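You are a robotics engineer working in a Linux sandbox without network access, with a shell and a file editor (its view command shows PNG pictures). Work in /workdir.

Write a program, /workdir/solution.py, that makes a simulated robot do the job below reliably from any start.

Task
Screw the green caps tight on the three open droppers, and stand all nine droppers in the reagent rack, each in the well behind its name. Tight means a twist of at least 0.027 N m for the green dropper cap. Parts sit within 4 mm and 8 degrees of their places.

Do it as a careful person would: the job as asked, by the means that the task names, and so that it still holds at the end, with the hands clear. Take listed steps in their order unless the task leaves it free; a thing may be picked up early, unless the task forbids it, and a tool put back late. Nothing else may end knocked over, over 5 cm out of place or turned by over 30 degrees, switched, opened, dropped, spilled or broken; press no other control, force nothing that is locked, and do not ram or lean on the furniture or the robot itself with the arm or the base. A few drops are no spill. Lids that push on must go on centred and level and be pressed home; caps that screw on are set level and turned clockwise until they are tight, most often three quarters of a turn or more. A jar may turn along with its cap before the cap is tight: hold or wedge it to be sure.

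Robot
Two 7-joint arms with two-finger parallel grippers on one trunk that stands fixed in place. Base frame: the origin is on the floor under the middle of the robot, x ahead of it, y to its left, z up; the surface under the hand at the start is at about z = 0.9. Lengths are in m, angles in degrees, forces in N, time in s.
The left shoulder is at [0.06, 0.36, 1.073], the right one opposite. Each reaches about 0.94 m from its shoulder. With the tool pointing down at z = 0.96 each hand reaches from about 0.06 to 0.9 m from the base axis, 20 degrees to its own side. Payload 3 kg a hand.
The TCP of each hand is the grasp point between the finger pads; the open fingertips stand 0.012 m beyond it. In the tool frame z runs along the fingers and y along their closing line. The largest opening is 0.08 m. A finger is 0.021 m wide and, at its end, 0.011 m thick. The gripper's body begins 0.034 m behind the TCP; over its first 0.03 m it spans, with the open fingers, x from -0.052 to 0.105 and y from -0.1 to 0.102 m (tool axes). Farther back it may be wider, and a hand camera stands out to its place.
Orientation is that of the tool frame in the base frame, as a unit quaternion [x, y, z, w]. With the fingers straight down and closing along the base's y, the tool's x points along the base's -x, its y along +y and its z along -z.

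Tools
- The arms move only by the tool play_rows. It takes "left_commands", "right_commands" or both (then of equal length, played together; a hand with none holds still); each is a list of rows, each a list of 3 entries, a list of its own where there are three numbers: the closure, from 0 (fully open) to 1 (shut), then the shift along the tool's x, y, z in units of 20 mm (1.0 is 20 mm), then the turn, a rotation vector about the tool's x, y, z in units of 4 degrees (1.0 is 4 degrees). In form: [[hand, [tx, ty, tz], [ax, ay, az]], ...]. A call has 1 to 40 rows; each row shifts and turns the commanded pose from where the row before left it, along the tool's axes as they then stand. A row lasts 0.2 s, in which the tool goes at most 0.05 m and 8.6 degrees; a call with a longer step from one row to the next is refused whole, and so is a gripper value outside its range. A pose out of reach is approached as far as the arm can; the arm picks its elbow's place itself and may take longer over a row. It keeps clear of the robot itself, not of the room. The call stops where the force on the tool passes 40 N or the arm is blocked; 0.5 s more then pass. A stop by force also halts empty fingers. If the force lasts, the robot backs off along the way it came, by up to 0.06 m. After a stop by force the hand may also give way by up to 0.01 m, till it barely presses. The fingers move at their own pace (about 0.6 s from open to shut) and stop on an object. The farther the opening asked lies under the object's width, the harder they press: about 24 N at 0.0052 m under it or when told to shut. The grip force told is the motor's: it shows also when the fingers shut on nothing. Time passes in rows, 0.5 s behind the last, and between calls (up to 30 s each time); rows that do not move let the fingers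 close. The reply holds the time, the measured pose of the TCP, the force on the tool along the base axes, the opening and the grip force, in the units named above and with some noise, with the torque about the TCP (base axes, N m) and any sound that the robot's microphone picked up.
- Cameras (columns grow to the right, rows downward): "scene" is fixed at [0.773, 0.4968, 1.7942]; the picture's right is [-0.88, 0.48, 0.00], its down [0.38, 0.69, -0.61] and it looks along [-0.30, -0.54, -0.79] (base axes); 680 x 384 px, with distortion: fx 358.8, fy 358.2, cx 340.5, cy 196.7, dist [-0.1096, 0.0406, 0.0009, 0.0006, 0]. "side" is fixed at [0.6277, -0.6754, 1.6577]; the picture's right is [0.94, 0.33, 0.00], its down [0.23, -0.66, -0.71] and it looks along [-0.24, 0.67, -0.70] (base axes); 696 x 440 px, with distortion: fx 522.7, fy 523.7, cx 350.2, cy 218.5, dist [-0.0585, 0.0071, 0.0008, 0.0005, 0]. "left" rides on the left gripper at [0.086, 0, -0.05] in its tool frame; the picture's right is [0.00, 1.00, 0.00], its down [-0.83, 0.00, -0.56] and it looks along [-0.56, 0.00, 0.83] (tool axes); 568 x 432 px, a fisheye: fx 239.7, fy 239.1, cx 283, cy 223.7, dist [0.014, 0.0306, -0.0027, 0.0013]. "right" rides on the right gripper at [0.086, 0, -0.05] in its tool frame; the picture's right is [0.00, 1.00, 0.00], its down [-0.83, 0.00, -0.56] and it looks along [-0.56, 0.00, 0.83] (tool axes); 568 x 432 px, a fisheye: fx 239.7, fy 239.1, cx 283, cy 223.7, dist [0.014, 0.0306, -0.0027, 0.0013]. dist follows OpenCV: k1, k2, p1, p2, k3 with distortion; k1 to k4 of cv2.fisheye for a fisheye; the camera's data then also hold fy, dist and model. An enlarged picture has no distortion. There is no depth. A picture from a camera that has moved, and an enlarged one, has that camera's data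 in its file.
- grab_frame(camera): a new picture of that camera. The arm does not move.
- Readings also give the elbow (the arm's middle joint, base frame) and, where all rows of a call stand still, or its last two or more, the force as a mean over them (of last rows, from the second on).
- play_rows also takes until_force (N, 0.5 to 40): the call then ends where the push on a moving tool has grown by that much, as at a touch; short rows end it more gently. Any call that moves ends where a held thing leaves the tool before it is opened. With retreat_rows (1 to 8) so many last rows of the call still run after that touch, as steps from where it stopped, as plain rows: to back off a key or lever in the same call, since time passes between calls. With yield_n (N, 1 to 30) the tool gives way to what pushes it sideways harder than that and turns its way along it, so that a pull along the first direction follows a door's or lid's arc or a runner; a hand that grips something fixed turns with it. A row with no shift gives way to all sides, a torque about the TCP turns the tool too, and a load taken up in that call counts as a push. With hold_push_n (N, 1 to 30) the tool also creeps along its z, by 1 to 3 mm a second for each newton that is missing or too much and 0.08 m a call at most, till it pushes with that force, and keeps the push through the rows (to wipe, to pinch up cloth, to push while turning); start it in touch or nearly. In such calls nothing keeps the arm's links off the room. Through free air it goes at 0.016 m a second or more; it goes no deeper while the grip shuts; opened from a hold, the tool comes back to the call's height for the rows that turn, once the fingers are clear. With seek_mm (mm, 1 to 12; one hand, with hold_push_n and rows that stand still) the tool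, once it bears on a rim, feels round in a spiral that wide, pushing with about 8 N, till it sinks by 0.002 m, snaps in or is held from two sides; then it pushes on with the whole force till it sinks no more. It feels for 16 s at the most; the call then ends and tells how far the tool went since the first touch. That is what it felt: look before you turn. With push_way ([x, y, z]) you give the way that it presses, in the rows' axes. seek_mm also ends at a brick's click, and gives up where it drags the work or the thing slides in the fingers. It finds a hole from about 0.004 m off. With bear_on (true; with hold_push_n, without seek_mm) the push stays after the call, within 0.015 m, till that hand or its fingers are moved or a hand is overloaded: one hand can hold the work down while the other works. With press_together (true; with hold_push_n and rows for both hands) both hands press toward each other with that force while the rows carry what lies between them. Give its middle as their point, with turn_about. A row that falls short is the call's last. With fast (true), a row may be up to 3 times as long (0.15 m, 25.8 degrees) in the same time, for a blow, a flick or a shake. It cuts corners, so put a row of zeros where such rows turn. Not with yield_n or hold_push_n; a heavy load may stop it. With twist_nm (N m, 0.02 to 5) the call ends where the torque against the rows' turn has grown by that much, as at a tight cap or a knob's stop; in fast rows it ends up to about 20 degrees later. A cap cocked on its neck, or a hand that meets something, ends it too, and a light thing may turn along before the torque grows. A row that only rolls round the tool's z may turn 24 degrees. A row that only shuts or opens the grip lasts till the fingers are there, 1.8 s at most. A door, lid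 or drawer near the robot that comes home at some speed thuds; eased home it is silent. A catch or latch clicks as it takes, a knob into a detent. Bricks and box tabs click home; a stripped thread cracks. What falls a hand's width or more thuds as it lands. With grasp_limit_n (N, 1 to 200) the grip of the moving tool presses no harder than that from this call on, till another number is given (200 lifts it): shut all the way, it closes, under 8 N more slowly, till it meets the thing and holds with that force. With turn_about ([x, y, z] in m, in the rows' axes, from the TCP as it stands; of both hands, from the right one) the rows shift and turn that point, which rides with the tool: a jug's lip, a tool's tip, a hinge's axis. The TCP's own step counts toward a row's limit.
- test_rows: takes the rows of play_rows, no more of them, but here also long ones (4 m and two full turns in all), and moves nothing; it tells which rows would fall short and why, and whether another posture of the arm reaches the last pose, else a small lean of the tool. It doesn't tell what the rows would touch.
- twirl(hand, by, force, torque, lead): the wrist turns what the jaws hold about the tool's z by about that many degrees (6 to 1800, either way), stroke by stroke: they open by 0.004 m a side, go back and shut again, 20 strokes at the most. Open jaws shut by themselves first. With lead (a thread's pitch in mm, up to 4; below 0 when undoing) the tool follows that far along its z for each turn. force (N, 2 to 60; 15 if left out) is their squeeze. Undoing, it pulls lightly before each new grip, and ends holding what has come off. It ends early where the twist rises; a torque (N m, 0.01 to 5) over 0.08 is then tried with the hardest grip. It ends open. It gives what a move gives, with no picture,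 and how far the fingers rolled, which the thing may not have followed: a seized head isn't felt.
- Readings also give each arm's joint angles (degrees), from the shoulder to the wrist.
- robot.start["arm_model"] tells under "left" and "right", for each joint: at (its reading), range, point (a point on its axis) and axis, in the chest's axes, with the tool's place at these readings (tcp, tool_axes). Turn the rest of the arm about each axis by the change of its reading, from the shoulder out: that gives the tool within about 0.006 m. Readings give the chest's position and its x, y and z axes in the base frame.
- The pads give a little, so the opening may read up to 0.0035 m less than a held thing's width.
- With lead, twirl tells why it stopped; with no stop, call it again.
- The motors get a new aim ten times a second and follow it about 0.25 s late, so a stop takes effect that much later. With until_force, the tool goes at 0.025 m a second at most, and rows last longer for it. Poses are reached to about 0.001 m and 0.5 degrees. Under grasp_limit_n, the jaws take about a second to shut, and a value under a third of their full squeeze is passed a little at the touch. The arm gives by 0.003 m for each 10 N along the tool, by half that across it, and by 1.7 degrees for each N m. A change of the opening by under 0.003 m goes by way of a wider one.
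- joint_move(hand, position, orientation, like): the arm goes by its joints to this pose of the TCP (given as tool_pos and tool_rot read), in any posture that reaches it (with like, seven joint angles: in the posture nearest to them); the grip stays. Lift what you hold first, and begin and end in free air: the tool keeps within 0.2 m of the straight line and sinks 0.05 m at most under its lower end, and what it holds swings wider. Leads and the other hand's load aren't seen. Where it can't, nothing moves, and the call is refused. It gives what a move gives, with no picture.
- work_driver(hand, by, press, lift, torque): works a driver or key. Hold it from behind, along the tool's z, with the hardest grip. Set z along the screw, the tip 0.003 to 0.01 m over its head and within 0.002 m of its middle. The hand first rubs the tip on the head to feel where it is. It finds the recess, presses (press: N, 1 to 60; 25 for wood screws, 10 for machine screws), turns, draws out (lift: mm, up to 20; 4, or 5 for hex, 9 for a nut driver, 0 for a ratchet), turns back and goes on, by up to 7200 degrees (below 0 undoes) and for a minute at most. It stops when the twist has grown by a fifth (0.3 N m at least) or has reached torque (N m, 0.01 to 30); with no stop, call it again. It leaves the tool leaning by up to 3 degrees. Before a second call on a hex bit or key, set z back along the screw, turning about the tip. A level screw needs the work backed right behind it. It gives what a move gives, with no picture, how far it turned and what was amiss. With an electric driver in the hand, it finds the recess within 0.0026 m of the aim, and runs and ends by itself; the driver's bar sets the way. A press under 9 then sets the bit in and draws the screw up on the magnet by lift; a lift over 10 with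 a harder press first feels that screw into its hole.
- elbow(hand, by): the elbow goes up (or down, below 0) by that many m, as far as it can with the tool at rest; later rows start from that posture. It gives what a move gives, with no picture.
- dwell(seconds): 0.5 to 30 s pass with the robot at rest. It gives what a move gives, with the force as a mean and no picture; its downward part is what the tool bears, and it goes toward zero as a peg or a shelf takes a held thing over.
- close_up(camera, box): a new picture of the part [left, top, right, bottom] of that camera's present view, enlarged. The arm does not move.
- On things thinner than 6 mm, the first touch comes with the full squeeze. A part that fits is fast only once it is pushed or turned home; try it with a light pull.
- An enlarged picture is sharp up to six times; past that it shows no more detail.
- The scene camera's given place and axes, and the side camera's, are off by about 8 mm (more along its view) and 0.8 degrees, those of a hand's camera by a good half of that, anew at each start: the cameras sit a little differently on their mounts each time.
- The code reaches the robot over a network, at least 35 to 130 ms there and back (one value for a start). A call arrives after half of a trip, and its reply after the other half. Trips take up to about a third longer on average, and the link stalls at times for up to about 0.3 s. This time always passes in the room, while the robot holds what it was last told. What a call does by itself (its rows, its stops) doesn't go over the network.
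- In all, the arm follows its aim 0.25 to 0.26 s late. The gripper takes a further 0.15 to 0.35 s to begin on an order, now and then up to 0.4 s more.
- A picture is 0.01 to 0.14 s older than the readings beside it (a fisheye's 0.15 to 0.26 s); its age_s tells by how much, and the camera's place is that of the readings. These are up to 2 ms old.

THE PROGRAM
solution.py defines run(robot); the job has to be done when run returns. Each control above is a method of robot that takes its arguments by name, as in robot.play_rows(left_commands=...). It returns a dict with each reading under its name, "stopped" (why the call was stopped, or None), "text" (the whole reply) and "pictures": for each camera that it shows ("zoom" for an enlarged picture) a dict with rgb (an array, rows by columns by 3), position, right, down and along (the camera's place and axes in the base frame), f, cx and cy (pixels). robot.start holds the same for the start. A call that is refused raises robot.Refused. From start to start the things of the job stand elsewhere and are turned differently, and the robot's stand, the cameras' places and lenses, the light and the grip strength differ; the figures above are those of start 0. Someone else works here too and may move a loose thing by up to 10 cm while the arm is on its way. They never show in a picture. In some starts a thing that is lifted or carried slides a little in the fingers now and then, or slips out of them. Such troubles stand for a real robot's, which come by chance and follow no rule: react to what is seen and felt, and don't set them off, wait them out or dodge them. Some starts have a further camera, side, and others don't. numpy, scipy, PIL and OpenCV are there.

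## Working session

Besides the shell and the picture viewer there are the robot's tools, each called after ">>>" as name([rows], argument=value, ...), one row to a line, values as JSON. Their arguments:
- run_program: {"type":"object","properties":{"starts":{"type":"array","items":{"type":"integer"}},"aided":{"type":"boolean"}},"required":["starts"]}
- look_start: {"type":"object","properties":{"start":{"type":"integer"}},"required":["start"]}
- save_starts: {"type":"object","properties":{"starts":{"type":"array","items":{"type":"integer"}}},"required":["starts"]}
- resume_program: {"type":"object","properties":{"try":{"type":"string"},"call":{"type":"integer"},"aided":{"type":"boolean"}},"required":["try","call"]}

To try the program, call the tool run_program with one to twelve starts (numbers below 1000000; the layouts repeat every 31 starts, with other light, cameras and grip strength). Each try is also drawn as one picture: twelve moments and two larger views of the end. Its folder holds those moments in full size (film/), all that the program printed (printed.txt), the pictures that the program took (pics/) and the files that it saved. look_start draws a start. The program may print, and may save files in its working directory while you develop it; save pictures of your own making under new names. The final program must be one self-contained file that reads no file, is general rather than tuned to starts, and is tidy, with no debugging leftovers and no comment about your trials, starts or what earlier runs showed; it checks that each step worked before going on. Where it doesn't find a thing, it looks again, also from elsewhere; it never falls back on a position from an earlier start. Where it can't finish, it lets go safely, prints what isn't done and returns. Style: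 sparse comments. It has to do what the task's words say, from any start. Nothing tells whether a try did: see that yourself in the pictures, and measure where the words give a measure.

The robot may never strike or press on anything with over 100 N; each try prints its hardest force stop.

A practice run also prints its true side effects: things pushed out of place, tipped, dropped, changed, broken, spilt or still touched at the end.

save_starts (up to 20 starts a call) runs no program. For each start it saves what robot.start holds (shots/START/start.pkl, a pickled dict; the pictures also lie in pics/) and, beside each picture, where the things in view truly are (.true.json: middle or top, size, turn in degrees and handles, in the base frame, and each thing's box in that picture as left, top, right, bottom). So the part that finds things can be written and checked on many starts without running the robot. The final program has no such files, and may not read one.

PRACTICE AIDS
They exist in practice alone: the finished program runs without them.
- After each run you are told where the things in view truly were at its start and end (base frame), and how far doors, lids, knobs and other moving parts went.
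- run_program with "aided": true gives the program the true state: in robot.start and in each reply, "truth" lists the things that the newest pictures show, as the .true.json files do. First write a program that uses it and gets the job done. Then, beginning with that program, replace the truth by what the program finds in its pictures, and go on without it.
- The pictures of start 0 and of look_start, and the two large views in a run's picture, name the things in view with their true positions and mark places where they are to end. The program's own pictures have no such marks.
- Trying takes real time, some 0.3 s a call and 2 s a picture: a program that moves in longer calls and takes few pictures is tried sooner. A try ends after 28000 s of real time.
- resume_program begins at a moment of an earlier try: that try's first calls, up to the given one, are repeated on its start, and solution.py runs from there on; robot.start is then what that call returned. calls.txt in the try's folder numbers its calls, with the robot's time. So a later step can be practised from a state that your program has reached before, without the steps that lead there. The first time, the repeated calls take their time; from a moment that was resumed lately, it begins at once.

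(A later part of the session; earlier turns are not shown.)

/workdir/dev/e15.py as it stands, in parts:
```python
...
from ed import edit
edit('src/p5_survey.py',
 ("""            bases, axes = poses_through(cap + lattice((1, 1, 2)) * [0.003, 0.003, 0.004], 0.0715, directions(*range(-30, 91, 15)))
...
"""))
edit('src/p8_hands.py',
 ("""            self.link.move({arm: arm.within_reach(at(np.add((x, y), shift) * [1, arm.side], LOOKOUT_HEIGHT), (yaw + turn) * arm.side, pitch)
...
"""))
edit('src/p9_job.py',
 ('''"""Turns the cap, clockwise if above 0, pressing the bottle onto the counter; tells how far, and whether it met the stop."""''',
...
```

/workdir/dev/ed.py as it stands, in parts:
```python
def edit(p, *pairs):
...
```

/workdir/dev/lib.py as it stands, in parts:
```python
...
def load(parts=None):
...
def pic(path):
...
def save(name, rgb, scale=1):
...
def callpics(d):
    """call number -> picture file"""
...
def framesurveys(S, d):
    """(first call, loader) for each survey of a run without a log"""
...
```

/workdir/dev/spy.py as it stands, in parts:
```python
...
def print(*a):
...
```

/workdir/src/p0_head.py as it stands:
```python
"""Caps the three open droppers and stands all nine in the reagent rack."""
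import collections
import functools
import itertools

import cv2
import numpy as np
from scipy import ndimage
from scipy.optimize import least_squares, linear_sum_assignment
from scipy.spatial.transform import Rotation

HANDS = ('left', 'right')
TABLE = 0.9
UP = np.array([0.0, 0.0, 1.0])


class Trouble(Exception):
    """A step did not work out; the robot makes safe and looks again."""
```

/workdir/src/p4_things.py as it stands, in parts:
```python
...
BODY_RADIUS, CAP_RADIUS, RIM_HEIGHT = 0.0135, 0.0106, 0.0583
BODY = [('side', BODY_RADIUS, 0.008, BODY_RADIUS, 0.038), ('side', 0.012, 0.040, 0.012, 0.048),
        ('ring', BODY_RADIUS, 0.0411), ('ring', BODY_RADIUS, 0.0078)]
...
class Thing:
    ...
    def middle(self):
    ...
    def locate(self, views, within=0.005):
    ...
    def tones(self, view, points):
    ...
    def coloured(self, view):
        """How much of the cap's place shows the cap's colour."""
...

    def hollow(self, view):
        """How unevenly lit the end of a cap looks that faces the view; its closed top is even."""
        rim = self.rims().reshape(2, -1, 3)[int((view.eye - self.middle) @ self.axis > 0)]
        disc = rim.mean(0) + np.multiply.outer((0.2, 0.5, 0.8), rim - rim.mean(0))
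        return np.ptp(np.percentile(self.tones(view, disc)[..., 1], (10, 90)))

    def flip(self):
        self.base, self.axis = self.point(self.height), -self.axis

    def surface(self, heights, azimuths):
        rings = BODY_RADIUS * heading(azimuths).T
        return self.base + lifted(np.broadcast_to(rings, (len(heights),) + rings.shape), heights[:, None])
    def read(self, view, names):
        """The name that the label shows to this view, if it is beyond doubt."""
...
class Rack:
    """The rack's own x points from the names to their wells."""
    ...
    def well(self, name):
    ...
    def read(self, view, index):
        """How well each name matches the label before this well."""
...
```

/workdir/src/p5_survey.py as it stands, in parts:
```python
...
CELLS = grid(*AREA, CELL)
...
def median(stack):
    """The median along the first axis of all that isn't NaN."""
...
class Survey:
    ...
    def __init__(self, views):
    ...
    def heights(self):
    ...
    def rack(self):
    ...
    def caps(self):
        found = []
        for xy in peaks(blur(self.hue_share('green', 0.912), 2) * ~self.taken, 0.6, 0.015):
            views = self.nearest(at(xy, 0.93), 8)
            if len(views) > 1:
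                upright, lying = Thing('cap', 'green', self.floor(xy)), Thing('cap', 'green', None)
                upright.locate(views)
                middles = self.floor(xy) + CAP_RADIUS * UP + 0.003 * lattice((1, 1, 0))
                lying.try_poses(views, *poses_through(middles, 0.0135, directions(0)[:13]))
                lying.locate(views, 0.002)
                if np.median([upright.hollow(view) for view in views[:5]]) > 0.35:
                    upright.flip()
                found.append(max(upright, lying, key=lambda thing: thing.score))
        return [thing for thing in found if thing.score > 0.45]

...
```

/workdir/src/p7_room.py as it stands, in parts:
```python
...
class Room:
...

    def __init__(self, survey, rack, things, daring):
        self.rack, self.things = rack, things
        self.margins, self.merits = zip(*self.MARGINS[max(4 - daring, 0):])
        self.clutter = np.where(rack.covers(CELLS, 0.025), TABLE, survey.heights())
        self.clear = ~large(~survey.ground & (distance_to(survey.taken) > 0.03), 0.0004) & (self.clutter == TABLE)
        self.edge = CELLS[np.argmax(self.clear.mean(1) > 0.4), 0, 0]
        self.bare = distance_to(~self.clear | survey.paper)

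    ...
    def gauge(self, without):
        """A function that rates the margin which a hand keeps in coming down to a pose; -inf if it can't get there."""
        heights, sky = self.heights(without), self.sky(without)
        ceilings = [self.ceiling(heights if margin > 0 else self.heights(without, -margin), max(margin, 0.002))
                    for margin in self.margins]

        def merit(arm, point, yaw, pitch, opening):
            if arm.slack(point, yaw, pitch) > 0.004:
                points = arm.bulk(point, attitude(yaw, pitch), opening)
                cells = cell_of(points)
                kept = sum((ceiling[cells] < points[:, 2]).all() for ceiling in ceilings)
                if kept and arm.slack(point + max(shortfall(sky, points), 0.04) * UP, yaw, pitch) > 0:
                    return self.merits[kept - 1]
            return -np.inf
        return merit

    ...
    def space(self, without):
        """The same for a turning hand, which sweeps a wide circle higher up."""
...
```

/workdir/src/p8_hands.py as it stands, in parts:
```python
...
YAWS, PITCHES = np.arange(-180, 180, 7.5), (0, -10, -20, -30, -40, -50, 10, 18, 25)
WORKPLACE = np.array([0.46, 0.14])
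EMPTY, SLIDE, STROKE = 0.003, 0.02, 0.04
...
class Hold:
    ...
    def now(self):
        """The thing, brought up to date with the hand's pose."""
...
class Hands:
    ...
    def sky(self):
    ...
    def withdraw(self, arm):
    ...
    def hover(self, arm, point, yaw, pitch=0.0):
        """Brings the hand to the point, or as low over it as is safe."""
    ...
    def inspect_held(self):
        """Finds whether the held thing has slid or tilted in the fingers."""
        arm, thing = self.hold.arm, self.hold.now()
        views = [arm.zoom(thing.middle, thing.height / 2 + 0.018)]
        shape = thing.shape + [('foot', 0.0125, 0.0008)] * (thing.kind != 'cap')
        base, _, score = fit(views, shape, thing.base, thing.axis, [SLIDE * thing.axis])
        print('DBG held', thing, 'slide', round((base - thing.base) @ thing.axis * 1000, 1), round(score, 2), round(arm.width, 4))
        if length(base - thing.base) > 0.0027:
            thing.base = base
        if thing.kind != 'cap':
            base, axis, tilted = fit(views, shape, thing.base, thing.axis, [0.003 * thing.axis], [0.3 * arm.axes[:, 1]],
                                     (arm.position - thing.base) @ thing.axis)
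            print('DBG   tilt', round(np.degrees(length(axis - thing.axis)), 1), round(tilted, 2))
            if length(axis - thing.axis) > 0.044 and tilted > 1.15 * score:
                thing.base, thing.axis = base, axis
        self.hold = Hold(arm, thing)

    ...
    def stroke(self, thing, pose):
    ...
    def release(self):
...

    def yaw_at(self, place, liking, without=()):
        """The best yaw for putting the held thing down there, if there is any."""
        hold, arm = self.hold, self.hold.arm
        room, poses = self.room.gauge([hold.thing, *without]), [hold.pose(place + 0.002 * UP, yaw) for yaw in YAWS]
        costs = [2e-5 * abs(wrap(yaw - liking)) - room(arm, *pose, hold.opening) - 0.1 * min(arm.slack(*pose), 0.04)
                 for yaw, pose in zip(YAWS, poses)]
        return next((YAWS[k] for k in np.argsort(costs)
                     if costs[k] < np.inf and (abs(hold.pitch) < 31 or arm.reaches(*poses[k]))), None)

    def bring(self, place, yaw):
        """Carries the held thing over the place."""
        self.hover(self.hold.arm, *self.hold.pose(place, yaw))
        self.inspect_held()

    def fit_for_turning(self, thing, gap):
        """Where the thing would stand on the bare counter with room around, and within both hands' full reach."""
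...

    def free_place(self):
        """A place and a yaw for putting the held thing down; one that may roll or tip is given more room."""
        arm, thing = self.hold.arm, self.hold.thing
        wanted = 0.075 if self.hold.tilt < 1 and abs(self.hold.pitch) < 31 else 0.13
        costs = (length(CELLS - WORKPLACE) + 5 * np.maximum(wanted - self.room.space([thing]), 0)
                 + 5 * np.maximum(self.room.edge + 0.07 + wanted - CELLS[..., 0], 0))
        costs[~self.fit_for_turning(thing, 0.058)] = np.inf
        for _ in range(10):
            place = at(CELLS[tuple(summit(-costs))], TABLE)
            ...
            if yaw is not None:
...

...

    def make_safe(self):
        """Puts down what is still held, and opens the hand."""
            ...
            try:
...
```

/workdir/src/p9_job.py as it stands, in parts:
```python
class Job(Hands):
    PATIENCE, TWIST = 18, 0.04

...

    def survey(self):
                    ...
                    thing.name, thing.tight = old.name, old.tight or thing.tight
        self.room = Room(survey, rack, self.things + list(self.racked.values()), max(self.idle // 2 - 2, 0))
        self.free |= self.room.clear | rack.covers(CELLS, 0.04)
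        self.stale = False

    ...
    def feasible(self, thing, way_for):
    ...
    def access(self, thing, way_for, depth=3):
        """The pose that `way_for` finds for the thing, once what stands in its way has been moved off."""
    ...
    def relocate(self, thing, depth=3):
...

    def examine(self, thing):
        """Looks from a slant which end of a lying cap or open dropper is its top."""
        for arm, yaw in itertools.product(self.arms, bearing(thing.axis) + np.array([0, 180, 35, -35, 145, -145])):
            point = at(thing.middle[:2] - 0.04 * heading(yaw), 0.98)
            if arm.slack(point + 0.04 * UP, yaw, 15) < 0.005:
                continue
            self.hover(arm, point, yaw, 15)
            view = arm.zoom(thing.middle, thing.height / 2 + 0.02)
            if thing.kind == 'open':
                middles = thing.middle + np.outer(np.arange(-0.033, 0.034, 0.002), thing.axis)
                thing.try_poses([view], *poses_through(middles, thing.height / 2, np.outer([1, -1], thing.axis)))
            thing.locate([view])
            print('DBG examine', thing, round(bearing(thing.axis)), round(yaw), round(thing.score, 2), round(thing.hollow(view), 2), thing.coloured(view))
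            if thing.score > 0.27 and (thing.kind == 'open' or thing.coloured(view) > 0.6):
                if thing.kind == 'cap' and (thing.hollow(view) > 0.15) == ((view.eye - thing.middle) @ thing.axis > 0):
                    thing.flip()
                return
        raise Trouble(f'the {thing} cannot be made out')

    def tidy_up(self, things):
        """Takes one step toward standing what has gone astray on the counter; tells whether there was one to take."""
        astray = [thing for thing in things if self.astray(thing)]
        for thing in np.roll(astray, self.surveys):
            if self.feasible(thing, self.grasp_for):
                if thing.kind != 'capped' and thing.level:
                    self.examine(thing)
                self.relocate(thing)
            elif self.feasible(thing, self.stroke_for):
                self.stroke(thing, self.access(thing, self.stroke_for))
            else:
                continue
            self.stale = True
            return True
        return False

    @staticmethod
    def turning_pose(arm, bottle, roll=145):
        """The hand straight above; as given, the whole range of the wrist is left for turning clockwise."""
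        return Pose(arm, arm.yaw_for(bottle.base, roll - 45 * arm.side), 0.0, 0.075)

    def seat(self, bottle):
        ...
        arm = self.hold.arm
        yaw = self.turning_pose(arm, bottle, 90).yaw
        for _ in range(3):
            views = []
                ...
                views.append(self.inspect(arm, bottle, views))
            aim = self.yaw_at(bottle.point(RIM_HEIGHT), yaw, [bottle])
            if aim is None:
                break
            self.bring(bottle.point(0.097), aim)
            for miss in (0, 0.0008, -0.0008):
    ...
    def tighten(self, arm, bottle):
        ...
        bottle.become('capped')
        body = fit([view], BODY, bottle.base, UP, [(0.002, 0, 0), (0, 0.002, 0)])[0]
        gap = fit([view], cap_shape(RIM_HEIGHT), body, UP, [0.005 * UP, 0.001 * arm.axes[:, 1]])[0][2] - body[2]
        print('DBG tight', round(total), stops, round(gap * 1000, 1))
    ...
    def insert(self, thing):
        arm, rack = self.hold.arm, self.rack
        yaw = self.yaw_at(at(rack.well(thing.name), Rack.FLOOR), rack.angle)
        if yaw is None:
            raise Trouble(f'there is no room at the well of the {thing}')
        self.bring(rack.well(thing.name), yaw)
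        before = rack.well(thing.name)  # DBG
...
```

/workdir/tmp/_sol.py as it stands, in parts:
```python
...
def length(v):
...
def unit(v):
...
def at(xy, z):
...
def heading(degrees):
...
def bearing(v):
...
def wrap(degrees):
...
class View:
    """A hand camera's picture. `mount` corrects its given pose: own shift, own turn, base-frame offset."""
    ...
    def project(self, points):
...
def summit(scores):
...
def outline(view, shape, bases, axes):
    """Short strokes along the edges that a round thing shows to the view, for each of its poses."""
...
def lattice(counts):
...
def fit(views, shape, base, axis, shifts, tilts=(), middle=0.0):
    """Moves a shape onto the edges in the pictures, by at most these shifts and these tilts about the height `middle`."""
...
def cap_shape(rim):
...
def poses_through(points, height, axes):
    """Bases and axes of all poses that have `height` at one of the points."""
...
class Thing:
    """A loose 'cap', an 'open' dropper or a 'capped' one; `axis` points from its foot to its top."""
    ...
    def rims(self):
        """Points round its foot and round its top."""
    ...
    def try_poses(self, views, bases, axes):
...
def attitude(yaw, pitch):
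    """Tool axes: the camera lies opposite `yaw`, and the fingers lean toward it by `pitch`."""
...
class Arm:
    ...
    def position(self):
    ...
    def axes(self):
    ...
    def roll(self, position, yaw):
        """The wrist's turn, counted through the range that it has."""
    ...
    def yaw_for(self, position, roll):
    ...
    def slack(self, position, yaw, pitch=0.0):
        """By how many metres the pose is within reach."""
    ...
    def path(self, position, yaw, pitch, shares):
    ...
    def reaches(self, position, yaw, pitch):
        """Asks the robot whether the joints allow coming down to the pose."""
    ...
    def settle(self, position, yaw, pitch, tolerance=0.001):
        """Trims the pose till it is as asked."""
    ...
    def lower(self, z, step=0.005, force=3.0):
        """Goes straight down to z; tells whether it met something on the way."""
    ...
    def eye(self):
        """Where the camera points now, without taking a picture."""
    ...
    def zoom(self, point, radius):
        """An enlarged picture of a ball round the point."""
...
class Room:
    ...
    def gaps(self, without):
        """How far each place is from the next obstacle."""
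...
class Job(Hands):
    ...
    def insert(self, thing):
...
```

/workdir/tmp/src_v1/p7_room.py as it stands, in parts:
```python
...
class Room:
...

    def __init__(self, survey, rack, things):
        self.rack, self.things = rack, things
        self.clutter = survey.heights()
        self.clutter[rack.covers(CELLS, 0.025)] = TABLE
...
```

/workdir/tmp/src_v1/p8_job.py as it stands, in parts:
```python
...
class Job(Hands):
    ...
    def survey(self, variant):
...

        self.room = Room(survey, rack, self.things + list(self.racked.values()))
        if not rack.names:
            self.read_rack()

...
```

View /workdir/tmp/sheet.png

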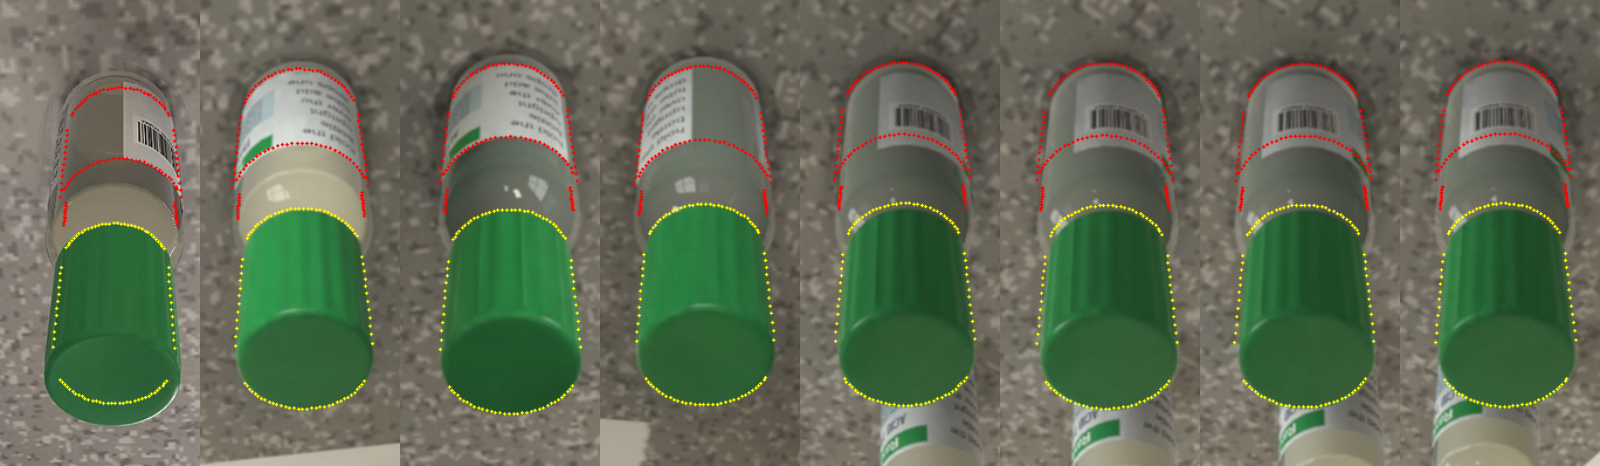

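```bash
cd /workdir; cat > dev/t61.py <<'E'
import sys; sys.path.insert(0,'/workdir/dev')
from lib import *
S=load(); S.print=lambda *a:None
T={101:[111,191,268],102:[172,241,300,358,416,474],103:[99,172,255],104:[97,165,230],105:[100,183,263],106:[98,187,659],107:[112,186],108:[96,160,224],109:[104,171,239],110:[98,456,523],111:[103,175,247]}
Lo={101:[83,241],102:[146,218],103:[76,148,233],104:[76,143,209],105:[78,155,238],106:[76,162,635],107:[87,162],108:[75,140],109:[79,149,218],110:[433,502],111:[80,152,224]}
D=pickle.load(open('/workdir/tmp/gaps.pkl','rb'))
for name,shape in (('body',S.BODY),('foot',S.BODY+[('foot',0.0125,0.0008)]),('foot2',S.BODY+[('foot',0.0125,0.0008),('ring',0.0125,0.0008)]),('ring',S.BODY+[('ring',0.0125,0.0008)]),('ring2',S.BODY+[('ring',0.013,0.0015)])):
    for L in (T,Lo):
        out=[]
        for st,c,p,M,base in D:
            if c in L.get(st,[]):
                v=S.View(p,M)
                body=S.fit([v],shape,base,S.UP,[(0.003,0,0),(0,0.003,0)])[0]
                cap=S.fit([v],S.cap_shape(S.RIM_HEIGHT),body,S.UP,[0.005*S.UP,0.001*S.unit(S.at(v.axes[:,0],0))])[0]
                out.append(f'{(cap[2]-body[2])*1000:.1f}')
        print(name,*out)
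for st in (107,112):
    d=f'/workdir/runs/028_start{st}'; P=callpics(d)
    print(st,[(c,c-max([z for z in P if z<c and 'zoom' in P[z]] or [0])) for c,_ in framesurveys(S,d)])
E
export MALLOC_TRIM_THRESHOLD_=2000000000 MALLOC_MMAP_THRESHOLD_=2000000000; python3 dev/t61.py; sed -n '318,342p' runs/028_start107/calls.txt | tr '\n' ';'; echo;  sed -n '515,528p' runs/028_start112/calls.txt | tr '\n' ';'; echo; sed -n '412,433p' runs/028_start106/calls.txt | tr '\n' ';'
```

```text
body 1.0 2.3 1.7 0.2 -0.3 1.6 1.8 1.7 1.7 0.6 0.6 0.0 0.6 -0.2 -0.3 0.6 0.2 0.8 0.1 -0.2 -0.1 0.5 0.5 0.7 -0.1 0.1 0.9 1.0 0.2 0.0 -0.1 -0.1 -0.1 0.6 0.0
body 3.3 4.7 3.5 2.6 2.9 3.6 2.8 2.8 2.7 2.8 3.1 3.1 3.0 3.0 2.8 2.9 2.9 2.9 2.9 2.8 2.9 2.9 2.9 2.9 2.8 3.1 2.8 2.9
foot 0.8 2.4 2.3 0.2 0.1 -0.1 0.0 -0.1 -0.1 0.5 0.5 0.1 0.6 -0.1 -0.2 0.5 0.2 0.8 0.2 -0.1 0.0 0.4 0.4 0.7 0.1 0.1 0.8 0.2 0.2 0.2 0.2 0.0 0.5 0.6 0.1
foot 3.3 4.6 3.4 2.7 3.0 3.6 2.9 3.1 2.7 2.8 3.2 3.2 3.1 3.1 2.9 3.1 3.1 3.5 3.2 2.9 3.1 3.0 3.0 3.0 2.8 3.3 3.0 3.0
foot2 0.8 2.4 2.4 0.3 0.1 0.1 0.1 0.1 0.2 0.4 0.3 0.1 0.3 -0.1 -0.1 0.5 0.2 0.8 0.2 -0.1 0.1 0.4 0.3 0.1 0.1 0.4 0.2 0.2 0.2 0.2 0.2 0.0 0.5 0.6 0.1
foot2 3.3 5.4 3.4 2.7 3.0 3.4 3.0 3.1 2.8 2.9 3.3 3.2 3.2 3.1 3.0 3.1 3.2 3.4 3.2 2.9 3.1 3.0 3.0 3.0 2.8 3.4 3.1 3.0
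ring 0.8 2.4 2.3 0.2 0.1 -0.1 0.0 -0.1 -0.1 0.5 0.5 0.1 0.6 -0.1 -0.2 0.5 0.2 0.8 0.2 -0.1 0.0 0.4 0.4 0.7 0.1 0.1 0.8 0.2 0.2 0.2 0.2 0.0 0.5 0.6 0.1
ring 3.3 4.6 3.4 2.7 3.0 3.6 2.9 3.1 2.7 2.8 3.2 3.2 3.1 3.1 2.9 3.1 3.1 3.5 3.2 2.9 3.1 3.0 3.0 3.0 2.8 3.3 3.0 3.0
ring2 1.0 2.3 2.3 0.1 -0.2 -0.2 -0.2 -0.2 -0.2 0.4 0.0 0.1 -0.2 -0.2 -0.3 0.0 0.2 0.1 0.1 -0.2 -0.1 0.0 0.3 0.0 0.0 0.2 0.1 0.1 0.2 -0.1 -0.1 -0.1 0.0 -0.2 0.0
ring2 3.1 5.1 2.7 2.6 2.9 3.5 2.8 2.8 2.7 2.7 3.1 3.1 3.1 3.0 2.8 3.0 2.9 2.9 3.0 2.8 3.0 2.9 3.0 2.9 2.8 3.2 2.9 2.9
107 [(2, 2), (229, 16), (286, 12), (341, 8), (397, 9), (450, 10), (510, 10), (566, 10), (618, 10), (674, 8), (730, 11), (783, 11), (841, 8), (899, 10), (953, 9), (997, 9), (1043, 9), (1317, 12), (1347, 42), (1377, 72), (1407, 102), (1437, 132), (1467, 162), (1497, 192), (1527, 222), (1557, 252)]
112 [(3, 3), (64, 12), (117, 9), (169, 9), (222, 7), (277, 9), (326, 8), (378, 9), (432, 10), (486, 8), (527, 10), (578, 9), (634, 9), (685, 9), (735, 8), (787, 9), (827, 5), (1009, 12), (1039, 42), (1069, 72), (1099, 102), (1129, 132), (1159, 162), (1189, 192), (1219, 222), (1249, 252)]
318 616.5 s play_rows;319 618.1 s play_rows;320 618.9 s play_rows;321 618.9 s close_up;322 620.1 s play_rows;323 623.7 s play_rows;324 624.8 s play_rows;325 626.0 s play_rows;326 627.1 s play_rows;327 628.9 s play_rows;328 630.0 s play_rows;329 631.2 s play_rows;330 633.2 s play_rows;331 635.6 s test_rows;332 637.7 s play_rows;333 637.8 s close_up;334 640.0 s play_rows;335 643.0 s play_rows;336 644.1 s play_rows;337 646.1 s play_rows;338 649.0 s play_rows;339 652.6 s play_rows;340 655.8 s play_rows;341 655.8 s grab_frame;342 655.9 s grab_frame;
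515 1038.4 s play_rows;516 1039.2 s play_rows;517 1039.2 s close_up;518 1040.5 s play_rows;519 1042.3 s play_rows;520 1043.4 s play_rows;521 1045.1 s play_rows;522 1045.8 s play_rows;523 1048.0 s play_rows;524 1050.8 s play_rows;525 1054.2 s play_rows;526 1057.8 s play_rows;527 1057.8 s grab_frame;528 1058.0 s grab_frame;
412 819.2 s play_rows;413 819.2 s close_up;414 826.2 s play_rows;415 827.4 s play_rows;416 829.0 s play_rows;417 831.5 s play_rows;418 832.5 s play_rows;419 835.3 s play_rows;420 837.7 s test_rows;421 841.5 s play_rows;422 843.2 s play_rows;423 843.3 s close_up;424 844.5 s play_rows;425 845.6 s play_rows;426 847.7 s play_rows;427 849.2 s play_rows;428 851.2 s play_rows;429 853.4 s play_rows;430 856.5 s play_rows;431 860.1 s play_rows;432 860.2 s grab_frame;433 860.2 s grab_frame;
```

```bash
cd /workdir; cat > dev/t62.py <<'E'
import sys; sys.path.insert(0,'/workdir/dev')
from lib import *
S=load(); S.print=lambda *a:None
np.set_printoptions(suppress=True)
tiles=[]
C=np.array([[0,1,0],[-0.83,0,-0.56],[-0.56,0,0.83]]).T
for st,c,h in ((112,215,'left'),(112,268,'right'),(112,478,'left'),(106,423,'left'),(110,229,'left'),(110,330,'left'),(106,566,'right'),(107,388,'left')):
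    d=f'/workdir/runs/028_start{st}'; P=callpics(d); M=pickle.load(open(d+'/mount.pkl','rb'))
    v=S.View(pic(P[c]),M[h]); v0=S.View(pic(P[c]))
    y=v0.axes[:,0]; # zoom centred on the middle column: picture right ~ tool y
    best=None
    for pitch in (-50,30):
        A=S.attitude(S.bearing(y)-90,pitch); tcp=v0.eye-A@[0.086,0,-0.05]
        miss=np.linalg.norm(np.cross(S.unit(tcp-v0.eye),v0.axes[:,2]))
        if best is None or miss<best[0]: best=(miss,pitch,A,tcp)
    _,pitch,A,tcp=best
    t=S.Thing('cap','green',None); a=np.radians(np.arange(-45,46,3)); hd=S.at(S.heading(S.bearing(y)-90),0)
    axes=np.outer(np.cos(a),S.UP)+np.outer(np.sin(a),hd)
    t.try_poses([v],*S.poses_through(tcp+(0.0015*S.lattice((8,1,8)))@A.T,0.0135,axes))
    print(st,c,pitch,'tcp',tcp.round(3),'yaw',round(S.bearing(y)-90),'tilt',round(np.degrees(np.arcsin(t.axis@hd))),'middle in tool',((t.middle-tcp)@A*1000).round(1),'lowest',round((t.rims()[:,2].min()-tcp[2])*1000,1),round(t.score,2))
    im=v.rgb.copy()
    for p in v.project(S.outline(v,t.shape,t.base[None],t.axis[None])).reshape(-1,2): cv2.circle(im,tuple(int(x) for x in p),2,(255,0,0),-1)
    tiles.append(cv2.resize(im,(300,300),interpolation=cv2.INTER_AREA))
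save('/workdir/tmp/sheet.png',np.vstack([np.hstack(tiles[:4]),np.hstack(tiles[4:])]))
E
export MALLOC_TRIM_THRESHOLD_=2000000000 MALLOC_MMAP_THRESHOLD_=2000000000; python3 dev/t62.py; sed -n '213,223p' runs/028_start112/calls.txt | tr '\n' ';'; ls runs/028_start106/film runs/028_start112/film
```

```text
112 215 -50 tcp [0.471 0.029 0.978] yaw -120 tilt 6 middle in tool [ 4.5  1.5 12. ] lowest -18.8 1.07
112 268 -50 tcp [0.474 0.236 0.955] yaw -217 tilt 6 middle in tool [12.  -0.   4.5] lowest -8.2 0.92
112 478 -50 tcp [0.474 0.036 0.969] yaw -128 tilt 6 middle in tool [4.5 1.5 9. ] lowest -16.9 1.01
106 423 -50 tcp [0.514 0.067 1.027] yaw -15 tilt -18 middle in tool [-6.  0. 12.] lowest -28.4 0.74
110 229 -50 tcp [0.423 0.004 1.017] yaw -112 tilt -15 middle in tool [-3.   1.5 12. ] lowest -25.8 1.04
110 330 -50 tcp [0.42  0.006 0.952] yaw -143 tilt -9 middle in tool [-3.   1.5  9. ] lowest -23.1 0.78
106 566 30 tcp [0.512 0.209 0.965] yaw -195 tilt -6 middle in tool [ 0. -0.  9.] lowest -22.2 1.23
107 388 30 tcp [0.517 0.191 0.988] yaw -157 tilt 12 middle in tool [-1.5  0.   9. ] lowest -22.5 1.17
213 427.0 s play_rows;214 428.6 s play_rows;215 428.6 s close_up;216 431.7 s play_rows;217 432.9 s play_rows;218 435.0 s play_rows;219 437.6 s play_rows;220 441.0 s play_rows;221 444.6 s play_rows;222 444.6 s grab_frame;223 444.7 s grab_frame;runs/028_start106/film:
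00_0s.png
01_44s.png
02_122s.png
03_183s.png
04_264s.png
05_416s.png
06_600s.png
07_968s.png
08_1132s.png
09_1325s.png
10_1629s.png
11_1816s.png

runs/028_start112/film:
00_0s.png
01_45s.png
02_130s.png
03_204s.png
04_312s.png
05_470s.png
06_818s.png
07_1182s.png
08_1461s.png
09_1762s.png
10_2200s.png
11_2543s.png
```

View /workdir/tmp/sheet.png

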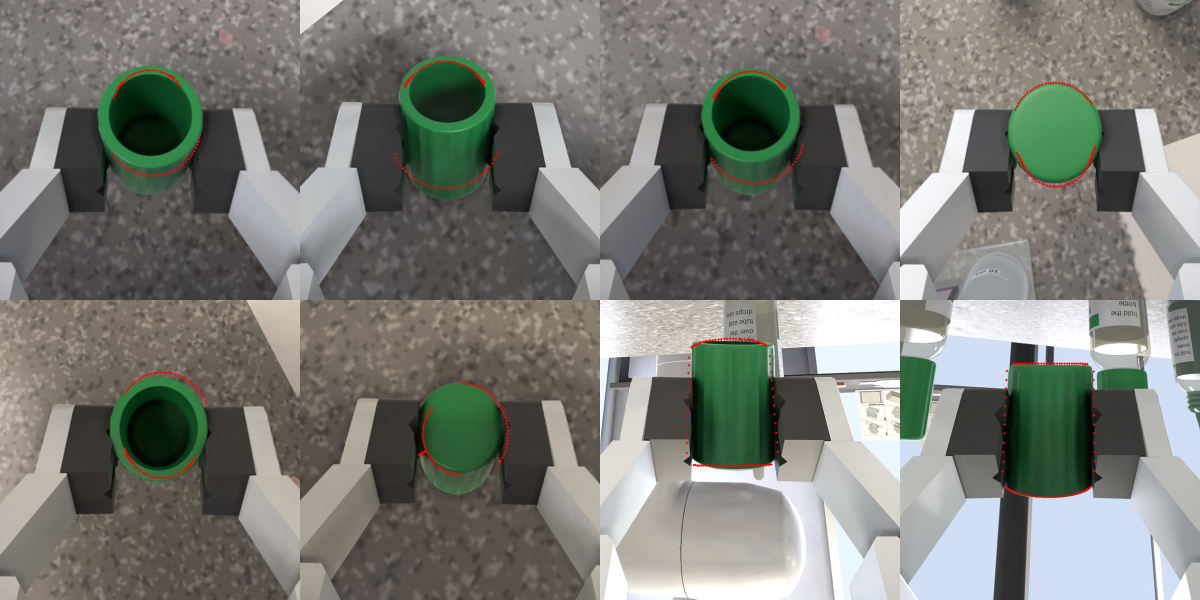

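```bash
cd /workdir; grep -h "DBG held" runs/02[0-7]_start*/log.txt | python3 -c "
import sys,re
A={'cap':[],'dropper':[]}
for l in sys.stdin:
    m=re.search(r'slide (\S+) (\S+)',l); A['cap' if 'green cap at' in l else 'dropper'].append((float(m[1]),float(m[2])))
for k,v in A.items(): print(k,len(v),sorted(x for x in v if abs(x[0])>2))
"; grep -h "DBG set down" runs/02[5-7]_start*/log.txt | awk '{print $5,$6,$7,$8,$9}' | python3 -c "
import sys,re
z=[(l.split()[0],re.findall(r'[\d.]+',l)[2]) for l in sys.stdin]; print(sorted(z))"
```

```text
cap 63 [(2.3, 0.39)]
dropper 311 [(-17.7, 0.72), (-13.7, 0.69), (-12.2, 0.53), (-10.6, 0.27), (-8.0, 0.7), (-6.1, 0.54), (-5.3, 0.69), (-4.3, 0.66), (-3.9, 0.45), (-3.8, 0.57), (-3.4, 0.71), (9.5, 0.31), (12.0, 0.29), (16.1, 0.38), (17.6, 0.36)]
[('True', '0.8991'), ('True', '0.8996'), ('True', '0.8997'), ('True', '0.8997'), ('True', '0.8998'), ('True', '0.8998'), ('True', '0.8998'), ('True', '0.8999'), ('True', '0.8999'), ('True', '0.8999'), ('True', '0.8999'), ('True', '0.8999'), ('True', '0.8999'), ('True', '0.8999'), ('True', '0.8999'), ('True', '0.9'), ('True', '0.9'), ('True', '0.9'), ('True', '0.9'), ('True', '0.9001'), ('True', '0.9001'), ('True', '0.9001'), ('True', '0.9002'), ('True', '0.9004'), ('True', '0.9004'), ('True', '0.9005'), ('True', '0.9005'), ('True', '0.9005'), ('True', '0.9006'), ('True', '0.9006'), ('True', '0.9006'), ('True', '0.9006'), ('True', '0.9006'), ('True', '0.9006'), ('True', '0.9006'), ('True', '0.9006'), ('True', '0.9007'), ('True', '0.9007'), ('True', '0.9007'), ('True', '0.9007'), ('True', '0.9007'), ('True', '0.9008'), ('True', '0.9008'), ('True', '0.9008'), ('True', '0.9008'), ('True', '0.9009'), ('True', '0.9009'), ('True', '0.9009'), ('True', '0.901'), ('True', '0.901'), ('True', '0.901'),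 ('True', '0.9011'), ('True', '0.9014'), ('True', '0.9021'), ('True', '0.9024'), ('True', '0.904'), ('True', '0.9059'), ('True', '0.9065'), ('True', '0.9125'), ('True', '0.9133'), ('True', '0.9135'), ('True', '0.9136'), ('True', '0.9139'), ('True', '0.9139')]
```

```bash
cd /workdir; grep -E -B3 -A4 "DBG held.*slide (9.5|12.0|16.1|17.6|-10.6) " runs/02[0-7]_start*/log.txt | cut -c1-190
```

```text
runs/024_start3/log.txt-457/238 DBG grasp green open dropper at (0.436, 0.087) left 188.528 20.0 0.0 0.012 [0.99 0.15 0.  ] [-5. 22.]
runs/024_start3/log.txt-467/243 DBG inspect green open dropper at (0.434, 0.087) [-1.5  0.1  0. ] 0.28 0.0
runs/024_start3/log.txt-474/248 DBG   width 0.025 [-0.  -0.9 -0.6]
runs/024_start3/log.txt:485/253 DBG held green open dropper at (0.464, 0.080) slide -10.6 0.27 0.025
runs/024_start3/log.txt-485/253 DBG   tilt 2.5 0.29
runs/024_start3/log.txt-493/255 DBG set down False [0.4643 0.0809 0.8804] [-0. -0.  1.] 30 -70
runs/024_start3/log.txt-493/255 Looking again: the green open dropper at (0.464, 0.081) does not reach the counter.
runs/024_start3/log.txt-497/258 DBG survey begins 2
--
runs/026_start31/log.txt-1055/532 DBG grasp red capped dropper at (0.623, -0.012) left -15.833 15.0 0.045 -20.0 -0.01 [-1.   -0.07  0.  ] [ -7. -19.]
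runs/026_start31/log.txt-1091/536 DBG inspect red capped dropper at (0.623, -0.011) [-0.3  0.2  0. ] 0.58 1.0
runs/026_start31/log.txt-1101/541 DBG   width 0.0249 [-0.5  0.4 -0.3]
runs/026_start31/log.txt:1112/546 DBG held red capped dropper at (0.647, -0.069) slide 17.6 0.36 0.0249
runs/026_start31/log.txt-1112/546 DBG   tilt 0.9 0.39
runs/026_start31/log.txt-1123/549 DBG set down True [ 0.6497 -0.0633  0.9136] [-0.5  -0.87  0.  ] 60 15
runs/026_start31/log.txt-1124/550 DBG survey begins 10
runs/026_start31/log.txt-1166/582 DBG racked calcium buffer capped dropper at (0.410, -0.146) [-0.35 -0.26 -0.25  0.07] [1. 1. 1. 1.]
--
runs/026_start31/log.txt-1166/582 DBG grasp red capped dropper at (0.640, -0.082) right 19.033 20.0 0.045 -40.0 -0.003 [-0.51 -0.86  0.  ] [ -7. -18.]
runs/026_start31/log.txt-1202/586 DBG inspect red capped dropper at (0.639, -0.082) [-0.9  0.   0. ] 0.53 1.0
runs/026_start31/log.txt-1214/591 DBG   width 0.0251 [ 0.2  0.5 -0.4]
runs/026_start31/log.txt:1224/596 DBG held red capped dropper at (0.646, 0.013) slide 16.1 0.38 0.025
runs/026_start31/log.txt-1224/596 DBG   tilt 0.6 0.4
runs/026_start31/log.txt-1236/599 DBG set down True [0.6456 0.0118 0.9135] [-0.38  0.93  0.  ] -68 20
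runs/026_start31/log.txt-1237/600 DBG survey begins 11
runs/026_start31/log.txt-1278/632 DBG racked calcium buffer capped dropper at (0.410, -0.146) [-0.5   0.07 -0.26 -0.32] [1. 1. 1. 1.]
--
runs/026_start31/log.txt-1441/699 DBG grasp green open dropper at (0.606, 0.188) left 234.187 30.0 0.05 0.0 0.008 [0.59 0.81 0.  ] [-4. 29.]
runs/026_start31/log.txt-1451/704 DBG inspect green open dropper at (0.608, 0.189) [1.3 0.8 0. ] 0.48 0.0
runs/026_start31/log.txt-1457/708 DBG   width 0.0246 [ 0.2  0.3 -0.5]
runs/026_start31/log.txt:1468/713 DBG held green open dropper at (0.420, 0.202) slide 12.0 0.29 0.0246
runs/026_start31/log.txt-1468/713 DBG   tilt 4.0 0.3
runs/026_start31/log.txt-1470/714 DBG set down True [0.4201 0.2014 0.9125] [-0.    0.01  1.  ] 45 -60
runs/026_start31/log.txt-1472/715 DBG survey begins 13
runs/026_start31/log.txt-1515/748 DBG racked calcium buffer capped dropper at (0.410, -0.146) [-0.36 -0.2  -0.25  0.07] [1. 1. 1. 1.]
--
runs/026_start5/log.txt-596/293 DBG grasp red capped dropper at (0.421, -0.174) left 178.167 30.0 0.069 0.0 0.002 [ 1.   -0.03  0.  ] [ -6. -19.]
runs/026_start5/log.txt-633/297 DBG inspect red capped dropper at (0.422, -0.176) [ 1.8 -1.7  0. ] 0.58 1.0
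runs/026_start5/log.txt-640/301 DBG   width 0.0196 [1.1 0.  0.2]
runs/026_start5/log.txt:652/306 DBG held red capped dropper at (0.445, 0.256) slide 9.5 0.31 0.0196
runs/026_start5/log.txt-652/306 DBG   tilt 11.5 0.39
runs/026_start5/log.txt-655/308 DBG set down True [0.4443 0.2554 0.9139] [-0.  0.  1.] -128 -49
runs/026_start5/log.txt-657/309 DBG survey begins 6
runs/026_start5/log.txt-697/341 DBG racked calcium buffer capped dropper at (0.409, -0.146) [-0.45 -0.12 -0.19  0.18] [1. 1. 1. 1.]
```

```bash
cd /workdir; cp -r src tmp/src_028; cat dev/ed.py; cat > dev/e16.py <<'E'
import sys; sys.path.insert(0,'/workdir/dev')
from ed import edit, between
def swap(f, a, b, new):
    s = open(f).read(); i = s.index(a); j = s.index(b, i); open(f, 'w').write(s[:i] + new + s[j:])
edit('src/p0_head.py', ("import collections\n", "import collections\nimport copy\n"))
swap('src/p4_things.py', '    def hollow(', '    def flip(', '''    def hollow(self, view):
        """Whether the end of a cap that faces the view is the open one, with a light rim round a darker hole."""
        rim = self.rims().reshape(2, -1, 3)[int(self.faces(view))]
        inner, outer = self.tones(view, rim.mean(0) + np.multiply.outer((0.65, 0.86), rim - rim.mean(0)))[..., 1]
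        print('DBG hollow', np.percentile(outer - inner, 35).round(2)) if view.fisheye is None else 0
        return np.percentile(outer - inner, 35) > 0.1

    def faces(self, view):
        return (view.eye - self.middle) @ self.axis > 0

''')
edit('src/p5_survey.py', ("if np.median([upright.hollow(view) for view in views[:5]]) > 0.35:", "if np.mean([upright.hollow(view) for view in views[:5]]) > 0.5:"))
edit('src/p7_room.py',
 ("""    def __init__(self, survey, rack, things, daring):
        self.rack, self.things = rack, things
        self.margins, self.merits = zip(*self.MARGINS[max(4 - daring, 0):])
""", """    def __init__(self, survey, rack, things):
        self.rack, self.things, self.daring = rack, things, 0
"""),
 ("""        heights, sky = self.heights(without), self.sky(without)
""", """        heights, sky = self.heights(without), self.sky(without)
        margins, merits = zip(*self.MARGINS[max(4 - self.daring, 0):])
"""),
 ("for margin in self.margins]", "for margin in margins]"), ("self.merits[kept - 1]", "merits[kept - 1]"))

edit('src/p8_hands.py',
 ("""        arm, thing = self.hold.arm, self.hold.now()
        views = [arm.zoom""", """        arm, thing = self.hold.arm, self.hold.now()
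        if abs(unit(arm.eye().eye - arm.position) @ thing.axis) > 0.9:
            return
        views = [arm.zoom"""),
 ('"""Finds whether the held thing has slid or tilted in the fingers."""', '"""Finds whether the held thing has slid or tilted in the fingers, unless it is seen end on."""'))
swap('src/p8_hands.py', '    def yaw_at(', '    def bring(', '''    def prospect(self, room, place, yaw):
        """The merit of the grasp that would stand the held thing up, once it has been laid down there."""
        thing, way = self.hold.thing, bearing(attitude(yaw, self.hold.pitch) @ self.hold.axis)
        point = place + at((thing.grip_height - thing.height / 2) * heading(way), 0.0185)
        return max(-0.1, *(min(room(arm, point, way + turn + miss, pitch, self.hold.opening) for miss in (-8, 8))
                           for arm in self.arms for turn, pitch in ((0, -50), (180, 30))))

    def placing(self, places, roll, without=()):
        """The best place and yaw for putting the held thing down; earlier places and this roll are preferred."""
        hold, arm = self.hold, self.hold.arm
        room, options = self.room.gauge([hold.thing, *without]), []
        for (rank, place), yaw in itertools.product(enumerate(places), YAWS):
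            pose = hold.pose(place + 0.002 * UP, yaw)
            merit = room(arm, *pose, hold.opening) + 0.1 * min(arm.slack(*pose), 0.04)
            if merit > -np.inf:
                merit += self.prospect(room, place, yaw) if hold.tilt > 45 else 0
                options.append((0.004 * rank + 2e-5 * abs(wrap(yaw - arm.yaw_for(place, roll))) - merit, place, pose))
        for cost, place, pose in sorted(options, key=lambda option: option[0])[:40]:
            if abs(hold.pitch) < 31 or arm.reaches(*pose):
                print('DBG placing', hold.thing, place.round(3), pose[1], round(hold.pitch), round(hold.tilt), round(-cost, 3))
                return place, pose[1]
        raise Trouble(f'there is no room to put the {hold.thing} down')

''')
swap('src/p8_hands.py', '    def free_place(', '    def make_safe(', '''    def free_places(self):
        """Places for putting the held thing down, the best first; one that may roll or tip is given more room."""
        thing, places = self.hold.thing, []
        wanted = 0.075 if self.hold.tilt < 1 and abs(self.hold.pitch) < 31 else 0.13
        costs = (length(CELLS - WORKPLACE) + 5 * np.maximum(wanted - self.room.space([thing]), 0)
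                 + 5 * np.maximum(self.room.edge + 0.07 + wanted - CELLS[..., 0], 0))
        costs[~self.fit_for_turning(thing, 0.058)] = np.inf
        while costs.min() < np.inf and len(places) < 12:
            places.append(at(CELLS[tuple(summit(-costs))], TABLE))
            costs[length(CELLS - places[-1][:2]) < 0.04] = np.inf
        return places

    def set_down(self):
        arm, places = self.hold.arm, self.free_places()
        for _ in range(3):
            self.withdraw(arm)
            place, yaw = self.placing(places, arm.roll(arm.position, arm.yaw))
            self.bring(place, yaw)
            point, yaw, pitch = self.hold.pose(place, yaw)
            arm.settle(at(point, arm.position[2]), yaw, pitch)
            touched = arm.lower(point[2] + 0.014) or arm.lower(point[2] - SLIDE, 0.001, 2.5)
            thing = self.hold.now()
            print('DBG set down', touched, thing.base.round(4), thing.axis.round(2), round(yaw), round(self.hold.pitch), round(1000 * (arm.position[2] - point[2]), 1))
            if touched and arm.position[2] < point[2] + SLIDE:
                self.release()
                return
            places = [other for other in places if length(other - place) > 0.06]
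        raise Trouble(f'the {thing} does not reach the counter')

''')

swap('src/p9_job.py', '    def examine(', '    @staticmethod\n    def turning_pose', '''    def examine(self, thing):
        """Looks from a slant which end of a lying cap or open dropper is its top."""
        closed = []
        for yaw in bearing(thing.axis) + np.array([0, 180, 35, -145, -35, 145]):
            point = at(thing.middle[:2] - 0.04 * heading(yaw), 0.98)
            arms = [arm for arm in self.arms if arm.slack(point + 0.04 * UP, yaw, 15) > 0.005]
            if not arms:
                continue
            arm, seen = self.active if self.active in arms else arms[0], copy.copy(thing)
            self.hover(arm, point, yaw, 15)
            view = arm.zoom(thing.middle, thing.height / 2 + 0.02)
            if thing.kind == 'open':
                middles = thing.middle + np.outer(np.arange(-0.033, 0.034, 0.002), thing.axis)
                seen.try_poses([view], *poses_through(middles, thing.height / 2, np.outer([1, -1], thing.axis)))
            seen.locate([view])
            print('DBG examine', seen, round(bearing(seen.axis)), round(yaw), round(seen.score, 2), seen.coloured(view))
            if seen.score > 0.27 and thing.kind == 'open':
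                thing.base, thing.axis = seen.base, seen.axis
                return
            if seen.score > 0.27 and seen.coloured(view) > 0.6:
                if seen.hollow(view):
                    return thing.flip() if seen.faces(view) else None
                closed.append((seen.score, seen.faces(view)))
        if not closed:
            raise Trouble(f'the {thing} cannot be made out')
        if not max(closed)[1]:
            thing.flip()

    def tidy_up(self, things):
        """Takes one step toward standing what has gone astray on the counter; tells whether there was one to take."""
        astray = np.roll([thing for thing in things if self.astray(thing)], self.surveys)
        for self.room.daring, thing in itertools.product(sorted({0, self.room.daring}), astray):
            if self.feasible(thing, self.grasp_for):
                if thing.kind != 'capped' and thing.level:
                    self.examine(thing)
                self.relocate(thing)
            elif self.feasible(thing, self.stroke_for):
                self.stroke(thing, self.access(thing, self.stroke_for))
            else:
                continue
            self.stale = True
            return True
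        return False

''')
edit('src/p9_job.py',
 ("PATIENCE, TWIST = 18, 0.04", "PATIENCE, TWIST = 26, 0.04"),
 ("""list(self.racked.values()), max(self.idle // 2 - 2, 0))
""", """list(self.racked.values()))
        self.room.daring = max(self.idle // 2 - 2, 0)
"""),
 ("""        yaw = self.turning_pose(arm, bottle, 90).yaw
        for _ in range(3):""", """        yaw = self.turning_pose(arm, bottle, 90).yaw
        for _ in range(3):"""),
 ("""            aim = self.yaw_at(bottle.point(RIM_HEIGHT), yaw, [bottle])
            if aim is None:
                break
""", """            _, aim = self.placing([bottle.point(RIM_HEIGHT)], arm.roll(bottle.base, yaw), [bottle])
"""),
 ("""        yaw = self.yaw_at(at(rack.well(thing.name), Rack.FLOOR), rack.angle)
        if yaw is None:
            raise Trouble(f'there is no room at the well of the {thing}')
""", """        _, yaw = self.placing([at(rack.well(thing.name), Rack.FLOOR)], arm.roll(rack.well(thing.name), rack.angle))
"""),
 ("""        body = fit([view], BODY, bottle.base, UP, [(0.002, 0, 0), (0, 0.002, 0)])[0]
""", """        body = fit([view], BODY + [('ring', 0.013, 0.0015)], bottle.base, UP, [(0.003, 0, 0), (0, 0.003, 0)])[0]
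"""),
)
E
python3 dev/e16.py; grep -n "yaw_at\|free_place\b" src/* dev/drop2.py
```

```text
def edit(p, *pairs):
    p='/workdir/src/'+p if '/' not in p else p
    s=open(p).read()
    for a,b in pairs:
        assert s.count(a)==1,(p,a,s.count(a))
        s=s.replace(a,b)
    open(p,'w').write(s)
def between(p,a,b):
    s=open('/workdir/src/'+p).read(); i=s.index(a)
    return s[i:s.index(b,i)] if b else s[i:]
dev/drop2.py:3:    yaw = job.yaw_at(place, arm.yaw) or arm.yaw
```

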